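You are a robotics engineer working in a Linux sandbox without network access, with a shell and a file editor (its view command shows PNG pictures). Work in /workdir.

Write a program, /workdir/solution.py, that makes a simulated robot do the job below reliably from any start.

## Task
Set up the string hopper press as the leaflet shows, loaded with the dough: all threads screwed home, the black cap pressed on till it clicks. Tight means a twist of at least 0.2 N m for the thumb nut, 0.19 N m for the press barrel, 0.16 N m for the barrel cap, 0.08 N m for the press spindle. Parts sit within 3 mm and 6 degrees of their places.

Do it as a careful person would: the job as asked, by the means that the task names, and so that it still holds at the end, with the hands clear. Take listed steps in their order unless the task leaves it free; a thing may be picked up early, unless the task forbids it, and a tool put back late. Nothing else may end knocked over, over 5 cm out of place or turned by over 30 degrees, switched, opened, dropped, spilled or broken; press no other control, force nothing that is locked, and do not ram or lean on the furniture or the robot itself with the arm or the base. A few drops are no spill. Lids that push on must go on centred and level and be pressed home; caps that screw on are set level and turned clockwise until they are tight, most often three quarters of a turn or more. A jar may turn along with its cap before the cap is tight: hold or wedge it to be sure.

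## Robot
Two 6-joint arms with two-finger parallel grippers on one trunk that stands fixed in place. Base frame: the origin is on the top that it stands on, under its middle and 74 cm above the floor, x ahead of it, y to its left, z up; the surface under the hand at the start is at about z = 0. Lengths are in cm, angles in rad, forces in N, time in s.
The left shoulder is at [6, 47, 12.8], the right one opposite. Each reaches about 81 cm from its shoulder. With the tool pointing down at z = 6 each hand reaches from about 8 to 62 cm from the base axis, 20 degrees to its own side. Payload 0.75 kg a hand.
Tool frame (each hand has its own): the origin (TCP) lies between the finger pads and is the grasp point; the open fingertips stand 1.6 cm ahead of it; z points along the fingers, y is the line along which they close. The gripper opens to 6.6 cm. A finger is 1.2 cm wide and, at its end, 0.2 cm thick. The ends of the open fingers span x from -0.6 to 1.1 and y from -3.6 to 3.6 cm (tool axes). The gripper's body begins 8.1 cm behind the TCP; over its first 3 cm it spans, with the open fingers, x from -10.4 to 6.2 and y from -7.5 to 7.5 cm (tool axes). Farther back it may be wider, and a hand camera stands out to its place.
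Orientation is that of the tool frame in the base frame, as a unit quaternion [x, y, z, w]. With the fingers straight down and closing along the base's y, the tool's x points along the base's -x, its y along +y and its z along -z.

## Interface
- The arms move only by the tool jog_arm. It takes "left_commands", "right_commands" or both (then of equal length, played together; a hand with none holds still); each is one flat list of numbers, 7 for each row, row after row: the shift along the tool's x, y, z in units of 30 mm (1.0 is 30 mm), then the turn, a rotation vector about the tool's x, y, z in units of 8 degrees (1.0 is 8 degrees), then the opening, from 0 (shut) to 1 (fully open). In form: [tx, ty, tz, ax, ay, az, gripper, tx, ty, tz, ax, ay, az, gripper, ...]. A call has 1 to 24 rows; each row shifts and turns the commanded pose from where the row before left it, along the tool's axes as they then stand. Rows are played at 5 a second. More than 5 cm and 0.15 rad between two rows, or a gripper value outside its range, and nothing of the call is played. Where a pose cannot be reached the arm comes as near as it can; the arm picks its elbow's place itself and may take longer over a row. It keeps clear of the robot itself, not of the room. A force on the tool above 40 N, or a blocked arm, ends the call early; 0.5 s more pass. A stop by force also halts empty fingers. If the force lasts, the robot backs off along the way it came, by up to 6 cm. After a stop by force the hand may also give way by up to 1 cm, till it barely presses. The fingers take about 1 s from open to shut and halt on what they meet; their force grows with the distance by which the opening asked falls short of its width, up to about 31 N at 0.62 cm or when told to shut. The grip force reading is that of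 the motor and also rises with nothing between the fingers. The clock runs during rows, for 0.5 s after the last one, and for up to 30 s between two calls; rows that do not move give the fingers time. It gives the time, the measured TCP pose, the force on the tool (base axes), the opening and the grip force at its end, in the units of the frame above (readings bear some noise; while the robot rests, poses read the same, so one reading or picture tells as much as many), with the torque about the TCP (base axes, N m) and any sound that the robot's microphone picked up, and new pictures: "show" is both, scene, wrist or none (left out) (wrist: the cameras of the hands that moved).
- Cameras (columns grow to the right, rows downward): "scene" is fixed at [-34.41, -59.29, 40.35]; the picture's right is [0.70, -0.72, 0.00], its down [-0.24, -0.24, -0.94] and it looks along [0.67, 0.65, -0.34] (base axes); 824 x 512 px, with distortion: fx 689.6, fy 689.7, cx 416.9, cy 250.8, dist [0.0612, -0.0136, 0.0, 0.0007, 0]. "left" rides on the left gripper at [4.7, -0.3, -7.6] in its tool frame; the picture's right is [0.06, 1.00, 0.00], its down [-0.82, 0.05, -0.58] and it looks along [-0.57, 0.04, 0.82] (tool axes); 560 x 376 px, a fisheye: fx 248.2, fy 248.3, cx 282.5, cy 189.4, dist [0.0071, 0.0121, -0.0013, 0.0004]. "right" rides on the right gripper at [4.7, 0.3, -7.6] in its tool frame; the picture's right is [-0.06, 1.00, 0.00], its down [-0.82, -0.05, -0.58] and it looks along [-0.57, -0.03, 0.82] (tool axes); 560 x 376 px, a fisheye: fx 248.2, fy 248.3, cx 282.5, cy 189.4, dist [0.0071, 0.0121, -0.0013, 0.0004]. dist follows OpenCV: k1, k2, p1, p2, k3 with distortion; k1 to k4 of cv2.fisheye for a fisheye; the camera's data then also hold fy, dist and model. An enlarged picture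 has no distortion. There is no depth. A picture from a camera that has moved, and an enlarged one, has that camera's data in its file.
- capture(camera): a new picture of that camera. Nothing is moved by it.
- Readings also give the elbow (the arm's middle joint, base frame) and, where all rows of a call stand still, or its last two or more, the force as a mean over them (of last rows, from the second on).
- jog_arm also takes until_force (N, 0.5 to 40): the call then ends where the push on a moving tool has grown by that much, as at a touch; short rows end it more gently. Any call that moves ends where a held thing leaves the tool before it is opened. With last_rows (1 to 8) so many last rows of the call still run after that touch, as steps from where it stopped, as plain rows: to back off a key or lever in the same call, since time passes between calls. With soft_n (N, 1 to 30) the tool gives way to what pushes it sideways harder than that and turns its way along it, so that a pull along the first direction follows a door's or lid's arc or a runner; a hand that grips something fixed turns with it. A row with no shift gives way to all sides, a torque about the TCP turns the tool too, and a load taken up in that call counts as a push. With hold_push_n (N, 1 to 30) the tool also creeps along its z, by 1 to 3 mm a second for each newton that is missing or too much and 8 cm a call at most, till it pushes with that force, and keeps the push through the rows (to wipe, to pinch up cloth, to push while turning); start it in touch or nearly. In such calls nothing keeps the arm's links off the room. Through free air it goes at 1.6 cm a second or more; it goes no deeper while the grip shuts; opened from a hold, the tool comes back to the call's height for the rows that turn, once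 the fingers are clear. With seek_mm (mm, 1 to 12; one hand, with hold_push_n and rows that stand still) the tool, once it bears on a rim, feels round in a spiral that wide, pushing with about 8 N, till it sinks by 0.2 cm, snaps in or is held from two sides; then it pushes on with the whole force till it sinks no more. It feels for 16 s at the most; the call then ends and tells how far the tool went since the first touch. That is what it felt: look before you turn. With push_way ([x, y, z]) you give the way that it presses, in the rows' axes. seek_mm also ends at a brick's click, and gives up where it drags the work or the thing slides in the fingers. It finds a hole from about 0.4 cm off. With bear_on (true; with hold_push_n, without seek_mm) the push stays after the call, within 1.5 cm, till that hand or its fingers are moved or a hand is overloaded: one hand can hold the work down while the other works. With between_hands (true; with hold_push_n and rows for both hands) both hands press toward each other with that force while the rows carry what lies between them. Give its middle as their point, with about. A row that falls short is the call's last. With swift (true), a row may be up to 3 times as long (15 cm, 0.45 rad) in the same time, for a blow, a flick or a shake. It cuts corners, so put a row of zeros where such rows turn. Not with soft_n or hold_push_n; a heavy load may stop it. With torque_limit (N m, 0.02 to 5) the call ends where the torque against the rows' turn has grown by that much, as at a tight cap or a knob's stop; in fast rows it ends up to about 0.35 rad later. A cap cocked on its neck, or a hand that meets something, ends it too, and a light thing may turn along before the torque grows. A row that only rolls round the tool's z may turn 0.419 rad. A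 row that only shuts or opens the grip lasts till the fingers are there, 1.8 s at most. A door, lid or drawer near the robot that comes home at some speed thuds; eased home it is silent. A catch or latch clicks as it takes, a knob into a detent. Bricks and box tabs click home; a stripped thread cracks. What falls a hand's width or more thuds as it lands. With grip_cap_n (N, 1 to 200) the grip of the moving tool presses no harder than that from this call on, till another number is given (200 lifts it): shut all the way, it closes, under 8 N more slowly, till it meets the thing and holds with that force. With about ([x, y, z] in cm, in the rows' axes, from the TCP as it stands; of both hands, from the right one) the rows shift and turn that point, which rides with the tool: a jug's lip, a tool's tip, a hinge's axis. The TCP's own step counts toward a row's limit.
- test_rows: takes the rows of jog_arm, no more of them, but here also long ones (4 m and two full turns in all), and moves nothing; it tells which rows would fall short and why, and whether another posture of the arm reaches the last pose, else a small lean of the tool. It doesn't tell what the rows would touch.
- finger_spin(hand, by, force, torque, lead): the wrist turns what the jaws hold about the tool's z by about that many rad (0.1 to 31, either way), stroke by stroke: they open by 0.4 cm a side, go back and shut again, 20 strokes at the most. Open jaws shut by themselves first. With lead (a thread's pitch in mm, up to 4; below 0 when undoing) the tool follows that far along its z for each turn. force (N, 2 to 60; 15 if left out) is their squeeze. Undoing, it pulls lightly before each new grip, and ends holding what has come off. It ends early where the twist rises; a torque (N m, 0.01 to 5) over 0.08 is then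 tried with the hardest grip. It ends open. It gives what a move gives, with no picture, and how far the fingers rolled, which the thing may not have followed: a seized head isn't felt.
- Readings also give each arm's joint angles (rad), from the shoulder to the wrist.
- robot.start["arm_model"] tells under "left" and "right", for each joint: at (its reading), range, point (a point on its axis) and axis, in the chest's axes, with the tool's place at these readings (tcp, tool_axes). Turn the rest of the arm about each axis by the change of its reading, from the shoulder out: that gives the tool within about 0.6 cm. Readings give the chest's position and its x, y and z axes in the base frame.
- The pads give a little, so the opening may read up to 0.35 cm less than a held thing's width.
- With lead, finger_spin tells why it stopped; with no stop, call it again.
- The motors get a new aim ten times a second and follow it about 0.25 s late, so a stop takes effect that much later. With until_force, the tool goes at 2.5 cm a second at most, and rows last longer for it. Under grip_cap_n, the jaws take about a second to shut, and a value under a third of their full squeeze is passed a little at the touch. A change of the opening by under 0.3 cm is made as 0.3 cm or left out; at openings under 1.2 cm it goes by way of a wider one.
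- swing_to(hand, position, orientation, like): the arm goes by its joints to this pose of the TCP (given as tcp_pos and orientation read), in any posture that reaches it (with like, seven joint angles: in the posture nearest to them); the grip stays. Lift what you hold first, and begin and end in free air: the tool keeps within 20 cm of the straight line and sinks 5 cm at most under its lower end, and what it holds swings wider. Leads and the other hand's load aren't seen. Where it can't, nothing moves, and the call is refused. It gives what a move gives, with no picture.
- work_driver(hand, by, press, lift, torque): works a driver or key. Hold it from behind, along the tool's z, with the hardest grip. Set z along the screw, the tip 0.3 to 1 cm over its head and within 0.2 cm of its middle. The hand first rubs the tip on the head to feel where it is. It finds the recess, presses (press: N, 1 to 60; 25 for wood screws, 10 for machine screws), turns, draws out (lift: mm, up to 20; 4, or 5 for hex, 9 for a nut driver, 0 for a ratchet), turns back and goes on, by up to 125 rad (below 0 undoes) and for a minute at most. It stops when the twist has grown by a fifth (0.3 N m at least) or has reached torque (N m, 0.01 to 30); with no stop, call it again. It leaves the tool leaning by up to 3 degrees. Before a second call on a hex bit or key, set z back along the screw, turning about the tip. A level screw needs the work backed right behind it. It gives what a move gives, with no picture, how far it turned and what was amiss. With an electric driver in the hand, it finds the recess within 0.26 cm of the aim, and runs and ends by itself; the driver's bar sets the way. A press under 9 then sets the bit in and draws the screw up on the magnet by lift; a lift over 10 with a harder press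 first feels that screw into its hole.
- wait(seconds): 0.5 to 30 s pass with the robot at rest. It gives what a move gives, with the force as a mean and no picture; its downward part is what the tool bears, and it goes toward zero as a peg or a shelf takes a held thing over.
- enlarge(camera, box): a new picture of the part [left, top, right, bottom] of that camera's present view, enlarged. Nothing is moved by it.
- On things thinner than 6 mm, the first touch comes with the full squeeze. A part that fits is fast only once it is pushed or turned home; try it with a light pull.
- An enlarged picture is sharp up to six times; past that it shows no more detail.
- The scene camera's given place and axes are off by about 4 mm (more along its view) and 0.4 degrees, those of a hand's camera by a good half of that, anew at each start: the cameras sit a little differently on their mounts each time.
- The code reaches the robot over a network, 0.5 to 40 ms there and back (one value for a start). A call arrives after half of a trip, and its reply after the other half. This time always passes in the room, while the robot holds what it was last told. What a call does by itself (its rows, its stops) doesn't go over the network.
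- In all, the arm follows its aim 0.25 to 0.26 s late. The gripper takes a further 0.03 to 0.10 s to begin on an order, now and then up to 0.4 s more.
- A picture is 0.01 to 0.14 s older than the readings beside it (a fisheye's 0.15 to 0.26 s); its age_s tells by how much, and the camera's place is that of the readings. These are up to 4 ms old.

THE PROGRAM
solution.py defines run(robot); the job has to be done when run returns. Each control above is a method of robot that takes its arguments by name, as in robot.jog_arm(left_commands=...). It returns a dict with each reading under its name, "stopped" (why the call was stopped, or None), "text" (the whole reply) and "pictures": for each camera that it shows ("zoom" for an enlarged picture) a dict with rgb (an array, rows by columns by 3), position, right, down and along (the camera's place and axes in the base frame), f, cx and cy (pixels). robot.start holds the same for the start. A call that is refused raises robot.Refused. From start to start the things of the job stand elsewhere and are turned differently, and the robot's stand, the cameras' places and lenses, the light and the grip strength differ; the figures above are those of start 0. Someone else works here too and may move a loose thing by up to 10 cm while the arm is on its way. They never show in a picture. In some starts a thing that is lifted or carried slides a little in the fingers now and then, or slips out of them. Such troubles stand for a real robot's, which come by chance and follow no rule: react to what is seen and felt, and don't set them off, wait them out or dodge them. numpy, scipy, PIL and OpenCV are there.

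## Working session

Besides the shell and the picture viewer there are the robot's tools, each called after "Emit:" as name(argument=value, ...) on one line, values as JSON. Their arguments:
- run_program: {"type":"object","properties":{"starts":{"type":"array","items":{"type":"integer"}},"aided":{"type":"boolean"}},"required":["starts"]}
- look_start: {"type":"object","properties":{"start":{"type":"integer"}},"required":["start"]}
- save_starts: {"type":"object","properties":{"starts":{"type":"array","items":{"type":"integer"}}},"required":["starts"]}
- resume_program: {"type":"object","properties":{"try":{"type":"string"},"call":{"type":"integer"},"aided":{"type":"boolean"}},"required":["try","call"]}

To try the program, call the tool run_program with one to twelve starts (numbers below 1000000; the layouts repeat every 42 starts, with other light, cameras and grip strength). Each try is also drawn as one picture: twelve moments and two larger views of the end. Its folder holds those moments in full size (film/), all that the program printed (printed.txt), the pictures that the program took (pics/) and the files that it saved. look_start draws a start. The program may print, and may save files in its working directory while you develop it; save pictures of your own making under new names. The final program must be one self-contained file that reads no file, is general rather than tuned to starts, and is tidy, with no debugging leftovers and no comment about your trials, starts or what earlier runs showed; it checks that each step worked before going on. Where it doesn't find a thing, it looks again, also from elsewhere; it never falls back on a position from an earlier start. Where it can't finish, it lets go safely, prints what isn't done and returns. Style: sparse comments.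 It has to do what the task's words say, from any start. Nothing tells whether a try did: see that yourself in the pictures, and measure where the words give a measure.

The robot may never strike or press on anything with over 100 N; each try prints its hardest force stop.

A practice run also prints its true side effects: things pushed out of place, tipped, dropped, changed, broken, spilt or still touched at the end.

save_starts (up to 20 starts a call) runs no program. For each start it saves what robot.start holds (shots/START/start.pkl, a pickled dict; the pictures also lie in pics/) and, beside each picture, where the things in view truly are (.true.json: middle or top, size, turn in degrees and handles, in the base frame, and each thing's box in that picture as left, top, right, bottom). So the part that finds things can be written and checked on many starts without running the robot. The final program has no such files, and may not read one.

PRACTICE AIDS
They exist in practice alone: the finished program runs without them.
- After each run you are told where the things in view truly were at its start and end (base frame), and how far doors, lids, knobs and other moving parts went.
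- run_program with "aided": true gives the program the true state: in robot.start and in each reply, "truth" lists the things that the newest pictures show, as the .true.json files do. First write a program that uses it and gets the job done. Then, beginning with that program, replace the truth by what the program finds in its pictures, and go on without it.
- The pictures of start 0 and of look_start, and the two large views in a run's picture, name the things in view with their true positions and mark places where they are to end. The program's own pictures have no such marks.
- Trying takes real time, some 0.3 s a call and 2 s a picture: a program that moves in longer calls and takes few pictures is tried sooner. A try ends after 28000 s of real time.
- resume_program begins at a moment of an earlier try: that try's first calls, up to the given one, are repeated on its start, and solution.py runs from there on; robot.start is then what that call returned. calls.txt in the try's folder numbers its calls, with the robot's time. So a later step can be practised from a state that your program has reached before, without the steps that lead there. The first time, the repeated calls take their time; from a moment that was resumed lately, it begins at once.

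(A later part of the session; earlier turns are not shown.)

```bash
cd /workdir && ls && wc -l src/*.py && cat dev/cfg.py && cat src/j_job.py
```

```text
__pycache__
build.py
dev
log.txt
pics
runs
sent.txt
settle.txt
shots
solution.py
src
start0
tools_list.py
   103 src/a_geometry.py
   192 src/b_solids.py
    69 src/c_parts.py
   250 src/d_view.py
   363 src/e_arm.py
   247 src/f_room.py
   159 src/g_sight.py
   343 src/g_spot.py
   319 src/h_hands.py
   146 src/i_base.py
   352 src/j_job.py
  2543 total
UNTIL=None


# ---------------------------------------------------------------- the job

LEANS = (0, 15, -15, 30, -30, 45, -45, 55, -55)
ALL_LEANS = LEANS + (70, -70, 90, -90, 110, -110, 135, -135)
# a part's home (on the base, or on the spindle), what it goes onto, and the height and radius of that mouth
Step = namedtuple("Step", "name home mate entry radius")
STEPS = [
    *[Step(name, home, None, 0.3, 2.4) for name, home in NESTS.items()],
    Step("saucer", AXIS @ shift(z=PLATE), None, 0.3, 4.0),
    Step("bridge", AXIS @ shift(z=POST_TOP), None, 2.0, 7.5),
    Step("first nut", POSTS[0] @ shift(z=7.48), None, 1.52, 0.8),
    Step("second nut", POSTS[1] @ shift(z=7.48), None, 1.52, 0.8),
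    Step("steel disc", AXIS @ shift(z=7.91), "bridge", 0.5, 2.3),
    Step("dough", AXIS @ shift(z=8.19), "steel disc", 0.8, 2.0),
    Step("barrel", AXIS @ shift(z=7.48), "bridge", 0.93, 2.5),
    Step("piston", AXIS @ shift(z=12.99), "barrel", 3.03, 2.3),
    Step("cap", AXIS @ shift(z=14.9), "barrel", 1.12, 2.4),
    Step("spindle", AXIS @ shift(z=15.93), "cap", 2.3, 1.0),
    Step("wheel", shift(z=5.77), "spindle", 1.56, 1.2),
    Step("black cap", shift(z=7.35), "spindle", 0.95, 1.0),
]
OVERHEAD = {"barrel": 5.5, "wheel": 2.5}
CLICK_TRAVEL = 0.22


class Job:
    def __init__(self, robot):
        self.arms = []
        self.arms += [Arm(robot, hand, self.arms) for hand in ("left", "right")]
        self.room = Room(self.arms)
        self.eyes = Eyes(self.room)
        self.finder, self.hands = Finder(self.room, self.eyes), Hands(self.room, self.eyes)

    def study_base(self, arm):
        """Looks at the base from several sides to learn the arm's faults."""
        room, eyes, views = self.room, self.eyes, []
        room.make_way(arm)
        for k in range(12):
            want = downward(2.4 * k, (0, 25, 40)[k % 3] * DEG, 1.7 * k)
            distance = (18, 12, 14, 22)[k % 4]
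            q = vantage(room, arm, carry(room.base, (0, 0, 3)), (4.7 - 0.15 * distance, 0, distance), (0, 15, 30, 45),
                        lambda M: 6 * norm(M[:, :3, :3] - want, axis=(1, 2)), 2.5)
            if q is None or len(views) == 6:
                continue
            room.travel(arm, q)
            arm.rest()
            view, rough = arm.picture(), max(2.5 / (1 + len(views)) ** 1.5, 0.6)
            fit = match([view], BASE, [room.base], rough, 0.04 * rough)
            fit = refine([view], BASE, fit.pose, belief(fit.pose, 3, 0.15), 2)
            note("study", arm, fit, room.base)
            if fit.score > 0.45:
                views.append(view)
                eyes.sightings.add(view, fit)
                room.set_base(eyes.sightings.solve())
        if len(views) < 4:
            raise Trouble("the base is not seen well enough")
        return views

    def get_bearings(self):
        """Learns the faults of the arms, and where the base, the furniture and the parts are."""
        room = self.room
        for arm in self.arms:
            room.make_way(None)
            if not any(arm.sight_fingers() for _ in self.finder.rolled(arm, arm.q, arm.q[5] + np.array([0, 1, -1, 2]))):
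                raise Trouble(f"the {arm.hand} fingers are not seen")
        views = [arm.picture() for arm in self.arms]
        self.eyes.sightings = Sightings(self.arms)
        views += self.finder.find_base((33, 2), np.arange(40) * np.pi / 20)
        for arm in self.arms:
            views += self.study_base(arm)
        room.anchor = find_boards([view.arm.masked(view, view.q, view.gap) for view in views])
        room.boards = [room.anchor] * 2
        room.things = {step.name: Thing(step.name, "nut" if "nut" in step.name else step.name) for step in STEPS}
        self.finder.survey()
        room.unseen = []

    def free_spots(self, thing, R, spacing):
        """Poses with the axes R on the boards and the table, and how much room each has round it."""
        room, rim = self.room, (OUTLINES[thing.kind] - thing.shape.middle) @ R.T
        points = np.mgrid[8:52:spacing, -42:48:spacing, 0:1].reshape(3, -1).T
        reach = norm(rim[:, :2], axis=1).max()
        edges = Shape(*zip(BOARDS, room.boards)).distance(points + 0.45 * Z, 12.0)
        inset = np.array([reach + 0.8, reach + 0.8, -1])
        inside = Shape(*[(Block(b.low + inset, b.high - inset), M) for b, M in zip(BOARDS, room.boards)]).distance(points) < 0
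        points[inside, 2] = 0.9
        others = Shape(*room.fixed(), *room.rests(), *room.loose([thing]))
        space = others.distance(points + 0.5 * Z, 15.0) - reach
        good = (inside | (edges > reach + 0.8)) & (space > 1.5)
        origins = points[good] - rim[:, 2].min() * Z - R @ thing.shape.middle
        return np.reshape([frame(R, origin) for origin in origins], (-1, 4, 4)), np.minimum(space[good], 5.0)

    def plan_relay(self, thing, grip, goal, leans, lift):
        """A way to stand or lay a thing down where an arm can take it on to its goal, if it has one."""
        hands, usual, resting = self.hands, GRIPS[thing.kind], LOOKS[thing.kind].resting
        takings = {(arm, lean): hands.ease(arm, thing, grip, thing.pose, lean, 3.0) for arm in self.arms for lean in ALL_LEANS}
        if np.isinf(min(takings.values())):
            return None
        found = [self.free_spots(thing, np.eye(3), 2.0)] if 0 in resting else []
        found += [self.free_spots(thing, about_z(a) @ about_y(slant * DEG), 4.0)
                  for slant in resting if 45 < slant < 100 for a in np.arange(12) * np.pi / 6]
        spots, space = (np.concatenate(column) for column in zip(*found))
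        floor = floor_height(self.room, spots[:, :3] @ np.r_[thing.shape.middle, 1])[0]

        def at_spots(arm, grip, lean, cost):
            if np.isinf(cost):
                return np.full(len(spots), 40.0)
            poses, balls = spots[:, None] @ grasps(grip, [lean])[0][::3], hand_balls(approach_gap(grip))
            lowest = poses[..., 2, 3] + (poses[..., 2, :3] @ balls[:, :3].T - balls[:, 3]).min(-1)
            return cost + np.where(lowest > floor[:, None] + 0.1, hands.costs(arm, poses, 3.0)[1], 40.0).min(1, initial=40.0)

        cost = 2 * np.min([at_spots(arm, grip, lean, taking) for (arm, lean), taking in takings.items()], 0)
        cost += np.min([at_spots(arm, usual, lean, hands.ease(arm, thing, usual, goal, lean, lift))
                        for arm in self.arms for lean in leans] or [0], 0)
        cost += 2 * (spots[:, 2, 2] < 0.9) - space + norm(spots[:, :3, 3] - thing.middle(), axis=1) / 20
        first = None
        for _ in range(25):
            spot = spots[cost.argmin()]
            cost += 2 * (norm(spots[:, :3, 3] - spot[:3, 3], axis=1) < 7) * (spots[:, :3, 2] @ spot[:3, 2] > 0.8)
            plan = hands.plan(thing, grip, thing.pose, spot, ALL_LEANS, 3.0)
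            if plan and (not leans or hands.plan(thing, usual, spot, goal, leans, lift)):
                return plan
            first = first or plan
        return first

    def relay(self, thing, goal=None, leans=(), lift=0.0):
        """Moves a thing to a better place; tells whether any grip can take it."""
        for grip in makeshifts(thing.kind):
            plan = self.plan_relay(thing, grip, goal, leans, lift)
            if plan:
                _, arm, grasp, spot = plan
                note("relay", arm, spot[:3, 3], spot[:3, 2], thing.name, grip[1:])
                self.hands.take(arm, thing, grip, grasp)
                self.hands.set_down(arm, spot)
                return True
        return False

    def make_room(self, thing):
        """Moves the nearest neighbour of a thing that is hemmed in."""
        gap = lambda other: other.solid().distance(carry(thing.pose, OUTLINES[thing.kind]), 9.0).min()
        others = [other for other in self.room.things.values() if other is not thing and other.pose is not None and other.seat is None]
        for other in sorted(others, key=gap):
            if gap(other) < 8:
                self.finder.locate(other)
                if self.relay(other):
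                    return
        raise Trouble(f"no arm can take the {thing.name}")

    def put_aside(self, arm):
        """Lays a badly held load down on a free spot."""
        thing, solids = arm.load, self.room.solids()
        held = (arm.tool() @ thing.in_hand)[:3, :3]
        for drop in (0, 0.5, 1.2):
            for R in (swing(held[:, 2], Z) @ held, held, (FLIP @ thing.in_hand)[:3, :3]):
                found = [self.free_spots(thing, about_z(a) @ R, 4.0) for a in np.arange(8) * np.pi / 4]
                spots, space = (np.concatenate(column) for column in zip(*found))
                spots[:, 2, 3] += drop
                poses = spots @ inverse(thing.in_hand)
                cost = self.hands.costs(arm, poses, 3.0)[1] - space + norm(poses[:, :3, 3] - arm.tool()[:3, 3], axis=1) / 15
                for k in np.argsort(cost)[:40]:
                    if np.isfinite(cost[k]) and self.hands.room_for(arm, poses[k], thing.grip, solids) > 0.05:
                        return self.hands.set_down(arm, spots[k], False)
        raise Trouble(f"there is no place to put the {thing.name} down")

    def home(self, step):
        return self.room.things["spindle"].seat @ step.home if step.mate == "spindle" else step.home

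    def fetch(self, thing, step):
        """Gets a part into the hand that can put it in its place."""
        lift = OVERHEAD.get(step.name, step.entry) + 2.0
        leans = LEANS[:1] if thing.kind == "nut" else LEANS[:5] if step.mate == "spindle" else LEANS
        for _ in range(6):
            self.finder.locate(thing)
            goal, poses = self.room.base @ self.home(step), [thing.pose]
            if thing.kind == "dough":
                poses.append(turned(thing.pose, np.pi * thing.pose[:3, 0], thing.shape.middle))
                poses.sort(key=tilt)
            for some in ([0], leans):
                for thing.pose in poses:
                    plan = self.hands.plan(thing, GRIPS[thing.kind], thing.pose, goal, some, lift)
                    if plan:
                        self.hands.take(plan[1], thing, GRIPS[thing.kind], plan[2])
                        return plan[1]
            thing.pose = poses[0]
            if not self.relay(thing, goal, leans, lift):
                self.make_room(thing)
        raise Trouble(f"the {thing.name} could not be brought to the press")

    def line_up(self, arm, step):
        """Holds the load just over the mouth of its seat; returns its home on the base and in the room."""
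        room, eyes, hands, thing = self.room, self.eyes, self.hands, arm.load
        room.make_way(arm)
        top, seat = OVERHEAD.get(step.name, step.entry), self.home(step)
        seat = seat @ hands.placing(arm, room.base @ seat, top + 2.0, thing.kind in THREADS and in_line(thing))
        mouth = seat @ shift(z=step.entry)
        points = carry(room.base @ mouth, np.c_[circle(step.radius), np.zeros(24)])
        room.travel(arm, eyes.outlook(arm, room.base @ seat @ shift(z=top + 2.0) @ inverse(thing.in_hand), points))
        arm.rest()
        eyes.station(arm)
        goal = eyes.mate(arm, room.things.get(step.mate), mouth[:3, 3], max(step.radius + 1.5, 4.0)) @ seat
        eyes.held_thing(arm)
        room.travel(arm, arm.solve(moved(goal, (top + 1.5) * Z) @ inverse(thing.in_hand))[0], 1.5)
        hands.lower(arm, goal, [top + 0.25], 0.05 if top == step.entry else 0.1)
        return seat, goal

    def insert(self, arm, step, doubt):
        """Puts the load in its place; where it is held in line with its thread, screws it on at once."""
        hands, thing, thread = self.hands, arm.load, THREADS.get(arm.load.kind)
        seat, goal = self.line_up(arm, step)
        if doubt < 3:
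            self.eyes.check_hold(arm)
        if step.name in OVERHEAD:
            hands.lower(arm, goal, np.arange(OVERHEAD[step.name] - 1.5, step.entry + 1, -1.5), 0.1)
            hands.lower(arm, goal, [step.entry + 0.25])
        short = thread.length if thread else CLICK_TRAVEL * (thing.kind == "black cap")
        arm.clicked, thing.turns = False, 0.0
        try:
            hands.sink(arm, moved(goal, short * Z), step.entry - short)
            if thing.kind == "black cap":
                hands.press(arm)
        except Trouble:
            if not (thing.kind == "black cap" and arm.clicked):
                raise
        if thread and doubt < 3:
            self.eyes.check_hold(arm)
        if thread and in_line(thing):
            return hands.screw(arm, thing, goal)
        hands.release(arm)
        thing.seat = seat @ shift(z=short * bool(thread))
        hands.back_off(arm)

    def turn_home(self, step):
        """Puts an open hand straight over a part that sits on its thread, and screws it down."""
        room, thing, options = self.room, self.room.things[step.name], []
        poses = righted(thing.pose) @ grasps(thing.grip, [0])[0][:24]
        for arm in self.arms:
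            q, cost = self.hands.costs(arm, poses, 3.5)
            options += [(c + abs(joints[5] - np.pi + STROKE), arm, pose) for joints, c, pose in zip(q, cost, poses)]
        cost, arm, pose = min(options, key=lambda option: option[0])
        if not np.isfinite(cost):
            raise Trouble(f"no arm can turn the {thing.name}")
        room.make_way(arm)
        arm.grip(approach_gap(thing.grip), 200)
        room.travel(arm, arm.solve(pose @ shift(z=-2.5))[0])
        arm.rest()
        self.eyes.station(arm)
        self.hands.screw(arm, thing, room.base @ step.home)

    def misfit(self, step, home, seat):
        """How far a part is from sitting right, as a share of what is allowed."""
        thing = self.room.things[step.name]
        off, yaw = carry(inverse(home) @ seat, thing.shape.middle) - thing.shape.middle, turn_vector(unspun(home, seat))[2]
        yaw = wrap(yaw, 2 * np.pi / FOLDS[thing.kind]) if thing.kind in FOLDS and thing.kind != "spindle" else 0
        faults = (norm(off[:2]) / (0.22 if step.entry < 0.5 else 0.3 if step.entry < 0.9 else 0.5), abs(off[2]) / (0.45 if step.entry > 0.9 else 0.3),
                  tilt(seat) / (4.5 * DEG), abs(yaw) / ((12 if thing.kind == "wheel" else 4) * DEG))
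        note("verify", self.arms[0], np.array(faults), off)
        return max(faults)

    def verify(self, step, doubt):
        """Checks by eye that a part sits at its home, or on its thread above it; else it counts as loose again."""
        room, thing, home = self.room, self.room.things[step.name], self.home(step)
        if thing.kind in THREADS and not thing.tight:
            home = home @ shift(z=np.clip(thing.seat[2, 3] - home[2, 3], 0, THREADS[thing.kind].length))
        thing.seat = home @ unspun(home, thing.seat)
        room.set_base(room.base)
        seen = lambda fit: fit.score > 0.27
        right = lambda fit: seen(fit) and self.misfit(step, home, fit.pose) < 1 + 0.03 * doubt ** 2
        fits = [self.eyes.seat_of(arm, thing) for arm in self.arms if norm(arm.tool()[:3, 3] - thing.middle()) < 10]
        if not any(map(right, fits)):
            arm, q = self.finder.over(thing.middle(), thing.shape.radius + 4)
            rolls = wrap(q[5] + np.array([0, 2.1, -2.1])) * 0.93 if arm else []
            fits += [self.eyes.seat_of(arm, thing) for _ in self.finder.rolled(arm, q, sorted(rolls))]
        fit = max(fits, key=lambda fit: fit.score + 0.05 * right(fit), default=Fit(home))
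        if right(fit) or thing.tight and not seen(fit):
            thing.seat = home @ unspun(home, fit.pose)
            return room.set_base(room.base)
        thing.pose, thing.tight = room.base @ (fit.pose if seen(fit) else home), False
        thing.turns -= 1
        thing.seat = inverse(room.base) @ thing.pose if thing.turns > 0 else None
        raise Trouble(f"the {thing.name} does not sit right")

    def recover(self, worn):
        """Gets the hands out of tight places, sorts out what they hold, and finds the base if it has gone."""
        for arm in self.arms:
            if arm.load and not self.hands.holds(arm, arm.load.grip):
                arm.load.lose(arm.tool()[:3, 3])
                arm.load = None
            if not arm.load and arm.gap < 3.5 and arm.opening == 0:
                arm.grip(3.6, 200, 2)
            self.room.withdraw(arm)
            worn |= bool(arm.load) and arm.load.grip != GRIPS[arm.load.kind]
            if arm.load and not worn:
                try:
                    arm.rest()
                    self.eyes.held_thing(arm)
                except Trouble:
                    worn = True
            if arm.load and worn:
                self.put_aside(arm)
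        if self.eyes.base_lost:
            self.finder.find_base(self.room.base[:2, 3], planar(self.room.base)[0, 2] + np.arange(-5, 6) * 0.15)

    def attempt(self, step, doubt):
        thing = self.room.things[step.name]
        for arm in self.arms:
            if arm.load and arm.load is not thing:
                self.put_aside(arm)
        if thing.seat is None:
            holder = next((arm for arm in self.arms if arm.load), None)
            self.insert(holder or self.fetch(thing, step), step, doubt)
        if thing.kind in THREADS and not thing.tight:
            self.verify(step, doubt)
            self.turn_home(step)
        self.verify(step, doubt)

    def persist(self, action, tries):
        """Tries an action again after each trouble; a load that has failed twice is taken anew."""
        failures = 0
        for doubt in range(tries):
            try:
                if doubt:
                    self.recover(failures > 1)
                    failures *= any(arm.load for arm in self.arms)
                return action(doubt)
            except Trouble as trouble:
                note("TROUBLE", self.arms[0], str(trouble))
                failures += any(arm.load is not None for arm in self.arms)
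                if doubt == tries - 1:
                    raise

    def finish(self):
        """Puts down whatever is still held and takes the hands away."""
        for action in (lambda: self.recover(True), lambda: self.room.make_way(None)):
            try:
                action()
            except Trouble as trouble:
                print("While clearing away:", trouble)


def run(robot):
    job, left = Job(robot), list(STEPS)
    try:
        job.persist(lambda doubt: job.get_bearings(), 3)
        job.persist(lambda doubt: bring_base(job.room, job.eyes), 4)
        while left:
            job.persist(lambda doubt: job.attempt(left[0], doubt), 8)
            left.pop(0)
        print("The press is set up.")
    except Trouble as trouble:
        print(f"Stopped: {trouble}. Not in place:", ", ".join(step.name for step in left))
    job.finish()
```

```bash
cd /workdir && cat src/h_hands.py
```

```text
# ---------------------------------------------------------------- taking, setting down and screwing

# where the pads meet a part's axis (from above, from the side), its width there, and how far the tips go past
Grip = namedtuple("Grip", "kind height leaning_height width past force play endwise", defaults=(31, 1.3, False))
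GRIPS = {grip.kind: grip for grip in [
    *[Grip(name, 0.75, 0.7, 4.0, 0.4, 20) for name in NESTS], Grip("steel disc", 0.83, 0.78, 4.0, 0.33, 20),
    Grip("saucer", 1.63, 1.85, 0.12, 0.4), Grip("bridge", 0.24, 0.24, 5.58, 0.6), Grip("nut", 1.2, 1.2, 2.75, 0.85),
    Grip("dough", 3.2, 2.8, 2.9, 1.0, 2.5, 1.8), Grip("barrel", 7.5, 4.6, 4.8, 0.9), Grip("piston", 2.4, 2.2, 1.38, 0.45),
    Grip("cap", 2.6, 2.6, 2.57, 0.6), Grip("spindle", 5.07, 5.07, 2.76, 0.7), Grip("wheel", 1.2, 1.2, 2.61, 0.4),
    Grip("black cap", 0.8, 0.8, 2.0, 0.45)]}
OTHER_HOLDS = {"spindle": [(3.2, 1.35), (2.0, 1.35)], "barrel": [(2.8, 4.8), (6.2, 4.8)], "piston": [(0.75, 4.0)],
               "cap": [(1.2, 5.7), (0.5, 5.7)], "dough": [(1.6, 2.9)], **{name: [(0.3, 4.0)] for name in [*NESTS, "steel disc"]}}
Thread = namedtuple("Thread", "pitch length tight")
THREADS = {"nut": Thread(0.125, 0.77, 0.2), "barrel": Thread(0.2, 0.62, 0.19), "cap": Thread(0.2, 0.6, 0.16),
           "spindle": Thread(0.4, 2.05, 0.08)}
TIPS, PAD_MIDDLE, STROKE = 1.55, 0.36, 2.85
FLIP = np.diag([-1.0, 1, -1, 1])


def makeshifts(kind):
    """The usual grip, and others by which a part may be got out of a tight place."""
    usual, length = GRIPS[kind], SHAPES[kind].high[2]
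    grips = [usual] + [usual._replace(height=height, leaning_height=height, width=width, past=min(usual.past, 0.3 * width))
                       for height, width in OTHER_HOLDS.get(kind, [])]
    if kind in ("nut", "black cap", "dough", "piston", "cap"):
        grips.append(usual._replace(height=length / 2, width=length - 0.3 * (kind == "dough"), endwise=True))
    return grips + [grip._replace(play=grip.play - 0.75) for grip in grips]


def grasps(grip, leans):
    """Tool frames in a part's own frame, and what speaks against each."""
    kind, frames, drawbacks = grip.kind, [], []
    for lean in [lean for lean in leans if not (grip.endwise and lean)]:
        place = shift(z=grip.leaning_height if abs(lean) > 20 else grip.height) @ spin(grip.endwise * np.pi / 2, X)
        if kind == "saucer":
            place = shift(0, 4.45) @ place @ spin(-15 * DEG, X)
        pad = shift(-0.07 if kind in THREADS and not lean else -PAD_MIDDLE, 0, grip.past - TIPS)
        for back in (0, min(0.5, grip.past - 0.1)):
            for half in (0, np.pi) if kind == "saucer" or grip.endwise else (0,):
                for roll in (0, np.pi) if kind == "bridge" else np.arange(24) * np.pi / 12:
                    frames.append(spin(roll) @ place @ spin(lean * DEG, Y) @ FLIP @ spin(half) @ pad @ shift(z=-back))
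                    drawbacks.append(abs(lean) / 15 + 2.5 * (back > 0))
    return np.reshape(frames, (-1, 4, 4)), np.array(drawbacks)


def likenesses(kind):
    """The turns that leave a part looking the same."""
    folds = FOLDS[kind] if kind in FOLDS and kind != "spindle" else 24
    return np.array([spin(2 * np.pi * k / folds) for k in range(folds)])


def approach_gap(grip, leaving=False):
    return min(grip.width + (0.55 if leaving and grip == GRIPS["piston"] else grip.play), WIDEST)


def in_line(thing):
    """Whether a roll of the wrist turns the load about its own axis."""
    middle = carry(thing.in_hand, (0, 0, thing.grip.height))
    return angle_between(thing.in_hand[:3, 2], -Z) < 3 * DEG and norm(middle[:2] - (0.07, 0)) < 0.3


class Hands:
    def __init__(self, room, eyes):
        self.room, self.eyes = room, eyes

    def costs(self, arm, poses, lift):
        """Joints and strain for tool poses that also have to be reached from `lift` cm above."""
        q, reached = arm.solve(poses)
        above = poses.copy()
        above[..., 2, 3] += lift
        high, also = arm.solve(above)
        good = reached & also & (abs(high - q).max(-1) < 0.8) & (poses[..., 2, 2] < -0.4) & (abs(poses[..., 2, 1]) < 0.75)
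        return q, np.where(good, np.maximum(strain(q), strain(high)), np.inf)

    def room_for(self, arm, pose, grip, solids, links=True, leaving=False):
        """How clear the open hand stays on its way in to a pose."""
        q, reached = arm.solve([pose @ shift(z=-back) for back in (3.5, 1.2, 0)])
        if not reached.all():
            return -1
        space = self.room.clearance(arm, q, hand_balls(approach_gap(grip, leaving)), solids, 1.0, links).min()
        if links and space > -0.25 and not (self.room.allowed(arm, q[:1], 0.7) and self.room.allowed(arm, q[1:], 0.7)):
            return -1
        return space

    def room_to_take(self, arm, grip, pose, grasp, solids):
        own = self.room_for(arm, pose @ grasp, grip, SHAPES[grip.kind].placed(pose), False) + 0.3
        return own if own < 0 else min(own, self.room_for(arm, pose @ grasp, grip, solids))

    def plan(self, thing, grip, pose, goal, leans, lift):
        """The best arm and grasp for taking a thing that lies at a pose to its goal."""
        frames, drawbacks = grasps(grip, leans)
        goals, options = goal @ likenesses(thing.kind), []
        for arm in self.room.arms:
            taking = self.costs(arm, pose @ frames, 3.0)[1] + drawbacks
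            for k in np.flatnonzero(np.isfinite(taking)):
                setting = self.costs(arm, goals @ frames[k], lift)[1]
                if np.isfinite(setting).any():
                    options.append((taking[k] + setting.min(), arm, frames[k], setting))
        there, best = self.room.solids([thing]), None
        for cost, arm, grasp, setting in sorted(options, key=lambda option: option[0]):
            if best and cost > best[0]:
                break
            space = self.room_to_take(arm, grip, pose, grasp, there)
            for k in np.argsort(setting)[:12] if space > 0.05 else []:
                if np.isfinite(setting[k]) and self.room_for(arm, goals[k] @ grasp, grip, there, True, True) > -0.1:
                    cost += setting[k] - setting.min() + 4 * max(0.6 - space, 0)
                    if not best or cost < best[0]:
                        best = cost, arm, grasp, goals[k]
                    break
        return best

    def ease(self, arm, thing, grip, pose, lean, lift):
        """The least cost of holding a thing at a pose with one lean of the hand."""
        frames, drawbacks = grasps(grip, [lean])
        costs, solids = self.costs(arm, pose @ frames, lift)[1] + drawbacks / 2, self.room.solids([thing])
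        for k in np.argsort(costs):
            if np.isfinite(costs[k]) and self.room_to_take(arm, grip, pose, frames[k], solids) > 0.05:
                return costs[k]
        return np.inf

    def holds(self, arm, grip):
        return abs(arm.gap - grip.width) < (0.6 if grip.kind == "dough" else 0.45) and arm.gap > 0.04 and not arm.slipped

    def close(self, arm, thing):
        grip, held = thing.grip, inverse(arm.tool()) @ thing.pose
        arm.slipped = False
        arm.grip(0, grip.force, 2)
        if not self.holds(arm, grip):
            arm.grip(approach_gap(grip, True), rows=2)
            raise Trouble(f"the fingers missed the {thing.name}")
        if thing.kind != "saucer":
            held[1, 3] -= carry(held, (0, 0, grip.height))[1]
        thing.lose()
        arm.load, thing.in_hand = thing, held

    def take(self, arm, thing, grip, grasp):
        """Measures the thing from just above it, closes the fingers on it and lifts it."""
        self.room.make_way(arm)
        thing.grip = grip
        arm.grip(max(approach_gap(grip), 4.5), 200)
        for _ in range(3):
            before = thing.pose
            self.room.travel(arm, arm.solve(thing.pose @ grasp @ shift(z=-3.5))[0])
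            arm.rest()
            self.eyes.loose_thing(arm, thing)
            grasp = grasp if thing.kind == "bridge" else unspun(thing.pose, before) @ grasp
            if norm(difference(thing.pose @ grasp, before @ grasp)[:3]) < 1.2:
                break
        goal = thing.pose @ grasp
        arm.opening = approach_gap(grip) / WIDEST
        arm.line(goal @ shift(z=-1.6))
        arm.settle(goal @ shift(z=-1.6), (0, 0, 1), 0.2, 0.5, 0.03, 4, goal[:3, 2])
        arm.line(goal @ shift(z=-0.1), 0.5)
        arm.settle(goal, (0, 0, 1), 0.06 if thing.kind in THREADS else 0.12, 0.1, 0.02, 10, goal[:3, 2])
        note("settled", arm, goal)
        arm.rest()
        note("rested", arm, goal)
        self.close(arm, thing)
        note("grip", arm, goal)
        arm.line(moved(arm.tool(), 3.0 * Z), 1.0)
        arm.rest()
        self.eyes.held_thing(arm)

    def placing(self, arm, goal, lift, wound=False):
        """Of all the turns of the load that look the same at the goal, the one the arm manages best."""
        thing, solids = arm.load, self.room.solids()
        poses = goal @ likenesses(thing.kind) @ inverse(thing.in_hand)
        q, cost = self.costs(arm, poses, lift)
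        cost = cost + (abs(q[:, 5] + 2.5) if wound else norm((q - arm.q) * LEVERS, axis=1) / 100)
        space = np.array([self.room_for(arm, pose, thing.grip, solids, True, True) if np.isfinite(c) else -1
                          for pose, c in zip(poses, cost)])
        if space.max() < -0.25:
            raise Trouble(f"the {thing.name} cannot be set down as it is held")
        return likenesses(thing.kind)[np.argmin(np.where(space < -0.25, np.inf, cost - 4 * np.minimum(space, 0.6)))]

    def lower(self, arm, goal, heights, across=0.05):
        """Brings the load down over its goal, lining it up at each of the heights."""
        back, foot = inverse(arm.load.in_hand), arm.load.in_hand[:3, 3]
        for height in heights:
            arm.line(moved(goal, height * Z) @ back, 0.6)
            arm.settle(moved(goal, height * Z) @ back, foot, across, 0.15, 0.012)

    def height_over(self, arm, goal):
        return (arm.tool() @ arm.load.in_hand)[2, 3] - goal[2, 3]

    def dip(self, arm, mouth, depth):
        """Lowers the load into a mouth by the shoulder alone, so that it does not drift; tells whether it went in."""
        down = np.eye(6)[1] / norm(mouth[:2, 3] - arm.shoulder[:2])
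        hover = arm.tool(arm.solve(mouth @ inverse(arm.load.in_hand))[0] - 0.25 * down)
        arm.settle(hover, arm.load.in_hand[:3, 3], 0.05, 0.12, 0.012, 14)
        note("hover", arm, hover)
        arm.follow([arm.q + down * (self.height_over(arm, mouth) + depth)], 0.25)
        note("dip", arm, moved(mouth, -depth * Z) @ inverse(arm.load.in_hand), depth)
        return self.height_over(arm, mouth) < -depth / 2

    def sink(self, arm, goal, entry):
        """Feels the load into a mouth `entry` cm above its goal and presses it lightly in, stirring it where it sticks."""
        thing, ahead = arm.load, 0.14 * unit(cross(arm.tool()[:3, 1], Z))
        back, rock, deep = inverse(thing.in_hand), 0.5 * (thing.kind == "wheel"), entry > 0.6
        for offset in [0 * Z] + deep * [ahead, -ahead, cross(Z, ahead), cross(ahead, Z)]:
            if self.dip(arm, moved(goal, offset + entry * Z), 0.5 if deep else entry + 0.1):
                goal = moved(goal, offset)
                break
        for press, stir in ((0.05, 0), (0.3, 0), (0.3, 0.2), (0.4, 0.4))[not deep:]:
            if self.height_over(arm, goal) < (0.35 if deep and thing.kind != "nut" else 0.2) or arm.clicked:
                break
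            depth = max(self.height_over(arm, goal) - 0.3, 0) if stir else 0
            path = [moved(goal, stir * heading(a) * (a < 7) + (depth - press) * Z) @ spin(rock * stir * np.sin(2 * a) * (a < 7)) @ back
                    for a in np.arange(10 if stir else 1) * 0.8]
            arm.follow(arm.solve(path)[0], 0.25)
            note("sink", arm, goal @ back, press)
        arm.rest()
        off = difference(arm.tool() @ thing.in_hand, goal)
        if (off[2] > (0.3 if thing.kind == "nut" else 0.5) or norm(off[:2]) > 0.4) and not arm.clicked:
            raise Trouble(f"the {thing.name} does not go in")

    def press(self, arm):
        """Pushes the load straight down, harder each time, until it clicks."""
        start = arm.tool()
        for depth in np.arange(0.3, 1.9, 0.3):
            if not arm.clicked:
                arm.follow(arm.solve([moved(start, -depth * Z)])[0], 0.15)
                note("press", arm, start, depth)
        arm.rest()
        if not arm.clicked:
            raise Trouble(f"the {arm.load.name} does not click")

    def release(self, arm):
        thing = arm.load
        thing.pose, arm.load = arm.tool() @ thing.in_hand, None
        arm.grip(approach_gap(thing.grip, True), rows=2)

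    def back_off(self, arm):
        arm.line(arm.tool() @ shift(z=-3.5), 0.8)
        arm.rest()

    def set_down(self, arm, goal, turn_it=True):
        thing = arm.load
        goal = goal @ self.placing(arm, goal, 3.0) if turn_it else goal
        self.room.travel(arm, arm.solve(moved(goal, 2.5 * Z) @ inverse(thing.in_hand))[0])
        arm.rest()
        if turn_it:
            self.eyes.held_thing(arm)
        self.lower(arm, goal, [0.8], 0.3)
        arm.line(moved(goal, -0.2 * Z) @ inverse(thing.in_hand), 0.25)
        note("down", arm, goal @ inverse(thing.in_hand))
        arm.rest()
        self.release(arm)
        self.back_off(arm)

    def centre_on(self, arm, thing, axis):
        """Rolls the open hand back, sees the part from two sides on the way, and grips it on the roll axis."""
        grip, views = thing.grip, []
        pose = frame(axis, carry(thing.pose, (0, 0, grip.height))) @ shift(z=-grip.height)
        for roll in (np.pi - STROKE, -STROKE):
            arm.roll(roll - arm.q[5])
            views.append(self.eyes.close_up(arm, thing.shape, pose))
        others = self.eyes.cover([thing])
        fit = match(views, thing.shape, spins(thing.kind, pose), 0.2, (0.004, 0.004, 0.1), others)
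        note("regrip", arm, fit, pose, views[-1], thing.shape, others)
        if fit.score < 0.2:
            raise Trouble(f"the {thing.name} is not seen between the fingers")
        thing.pose, tool = fit.pose, arm.tool()
        goal = frame(swing(tool[:3, 2], -axis[:, 2]) @ tool[:3, :3], carry(fit.pose, (0, 0, grip.height)))
        goal = goal @ shift(-0.07, 0, grip.past - TIPS)
        if norm(difference(goal, tool)[:3]) > 0.8:
            arm.line(goal, 0.5)
        arm.settle(goal, (0, 0, 1), 0.06, 0.15, 0.015)
        note("centred", arm, goal)
        arm.rest()
        self.close(arm, thing)

    def stroke(self, arm, sink):
        """Turns the load clockwise as far as the wrist goes, bearing down on it; tells whether it got stiff."""
        for part in (0.5, 1.0):
            arm.follow(arm.solve([moved(arm.tool(), -sink / 2 * Z)])[0], 0.3)
            start = arm.q[5]
            stiff = arm.roll(part * (STROKE - start), 0.3, torque_limit=0.1)
            arm.load.turns += (arm.q[5] - start) / (2 * np.pi)
            note("stroke", arm, stiff)
            if stiff:
                return True
        return False

    def tighten(self, arm, tight):
        """Turns on in small steps till the twist is well past `tight` or the fingers slip; returns the twist reached."""
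        arm.rest(3)
        twists = []
        while len(twists) < 16 and arm.q[5] < 3.0:
            arm.roll(0.025)
            twists.append(arm.twist)
            note("tighten", arm, len(twists))
            if np.mean(twists[-2:]) > 1.6 * tight + 0.12 and len(twists) > 1:
                break
        arm.roll(-max(twists[-1], 0) / 10)
        return np.mean(sorted(twists)[-3:])

    def screw(self, arm, thing, goal):
        """Screws a part that sits on its thread down until it is tight."""
        thread, twists = THREADS[thing.kind], []
        for _ in range(int(thread.length / thread.pitch * 1.3) + 10):
            if not arm.load:
                self.centre_on(arm, thing, goal[:3, :3])
            try:
                stiff = self.stroke(arm, thread.pitch) and arm.q[5] < 2.6
                if stiff and (self.height_over(arm, goal) < 0.25 or thing.turns * thread.pitch > 0.7 * thread.length):
                    twists.append(self.tighten(arm, thread.tight))
                    thing.tight = max(twists) > thread.tight + (0.1 if len(twists) < 6 else 0.04)
                note("height", arm, self.height_over(arm, goal), thing.turns)
                arm.rest()
            finally:
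                self.release(arm)
                thing.seat = inverse(self.room.base) @ thing.pose
            arm.sync()
            if thing.tight:
                return self.back_off(arm)
        raise Trouble(f"the {thing.name} does not get tight")
```

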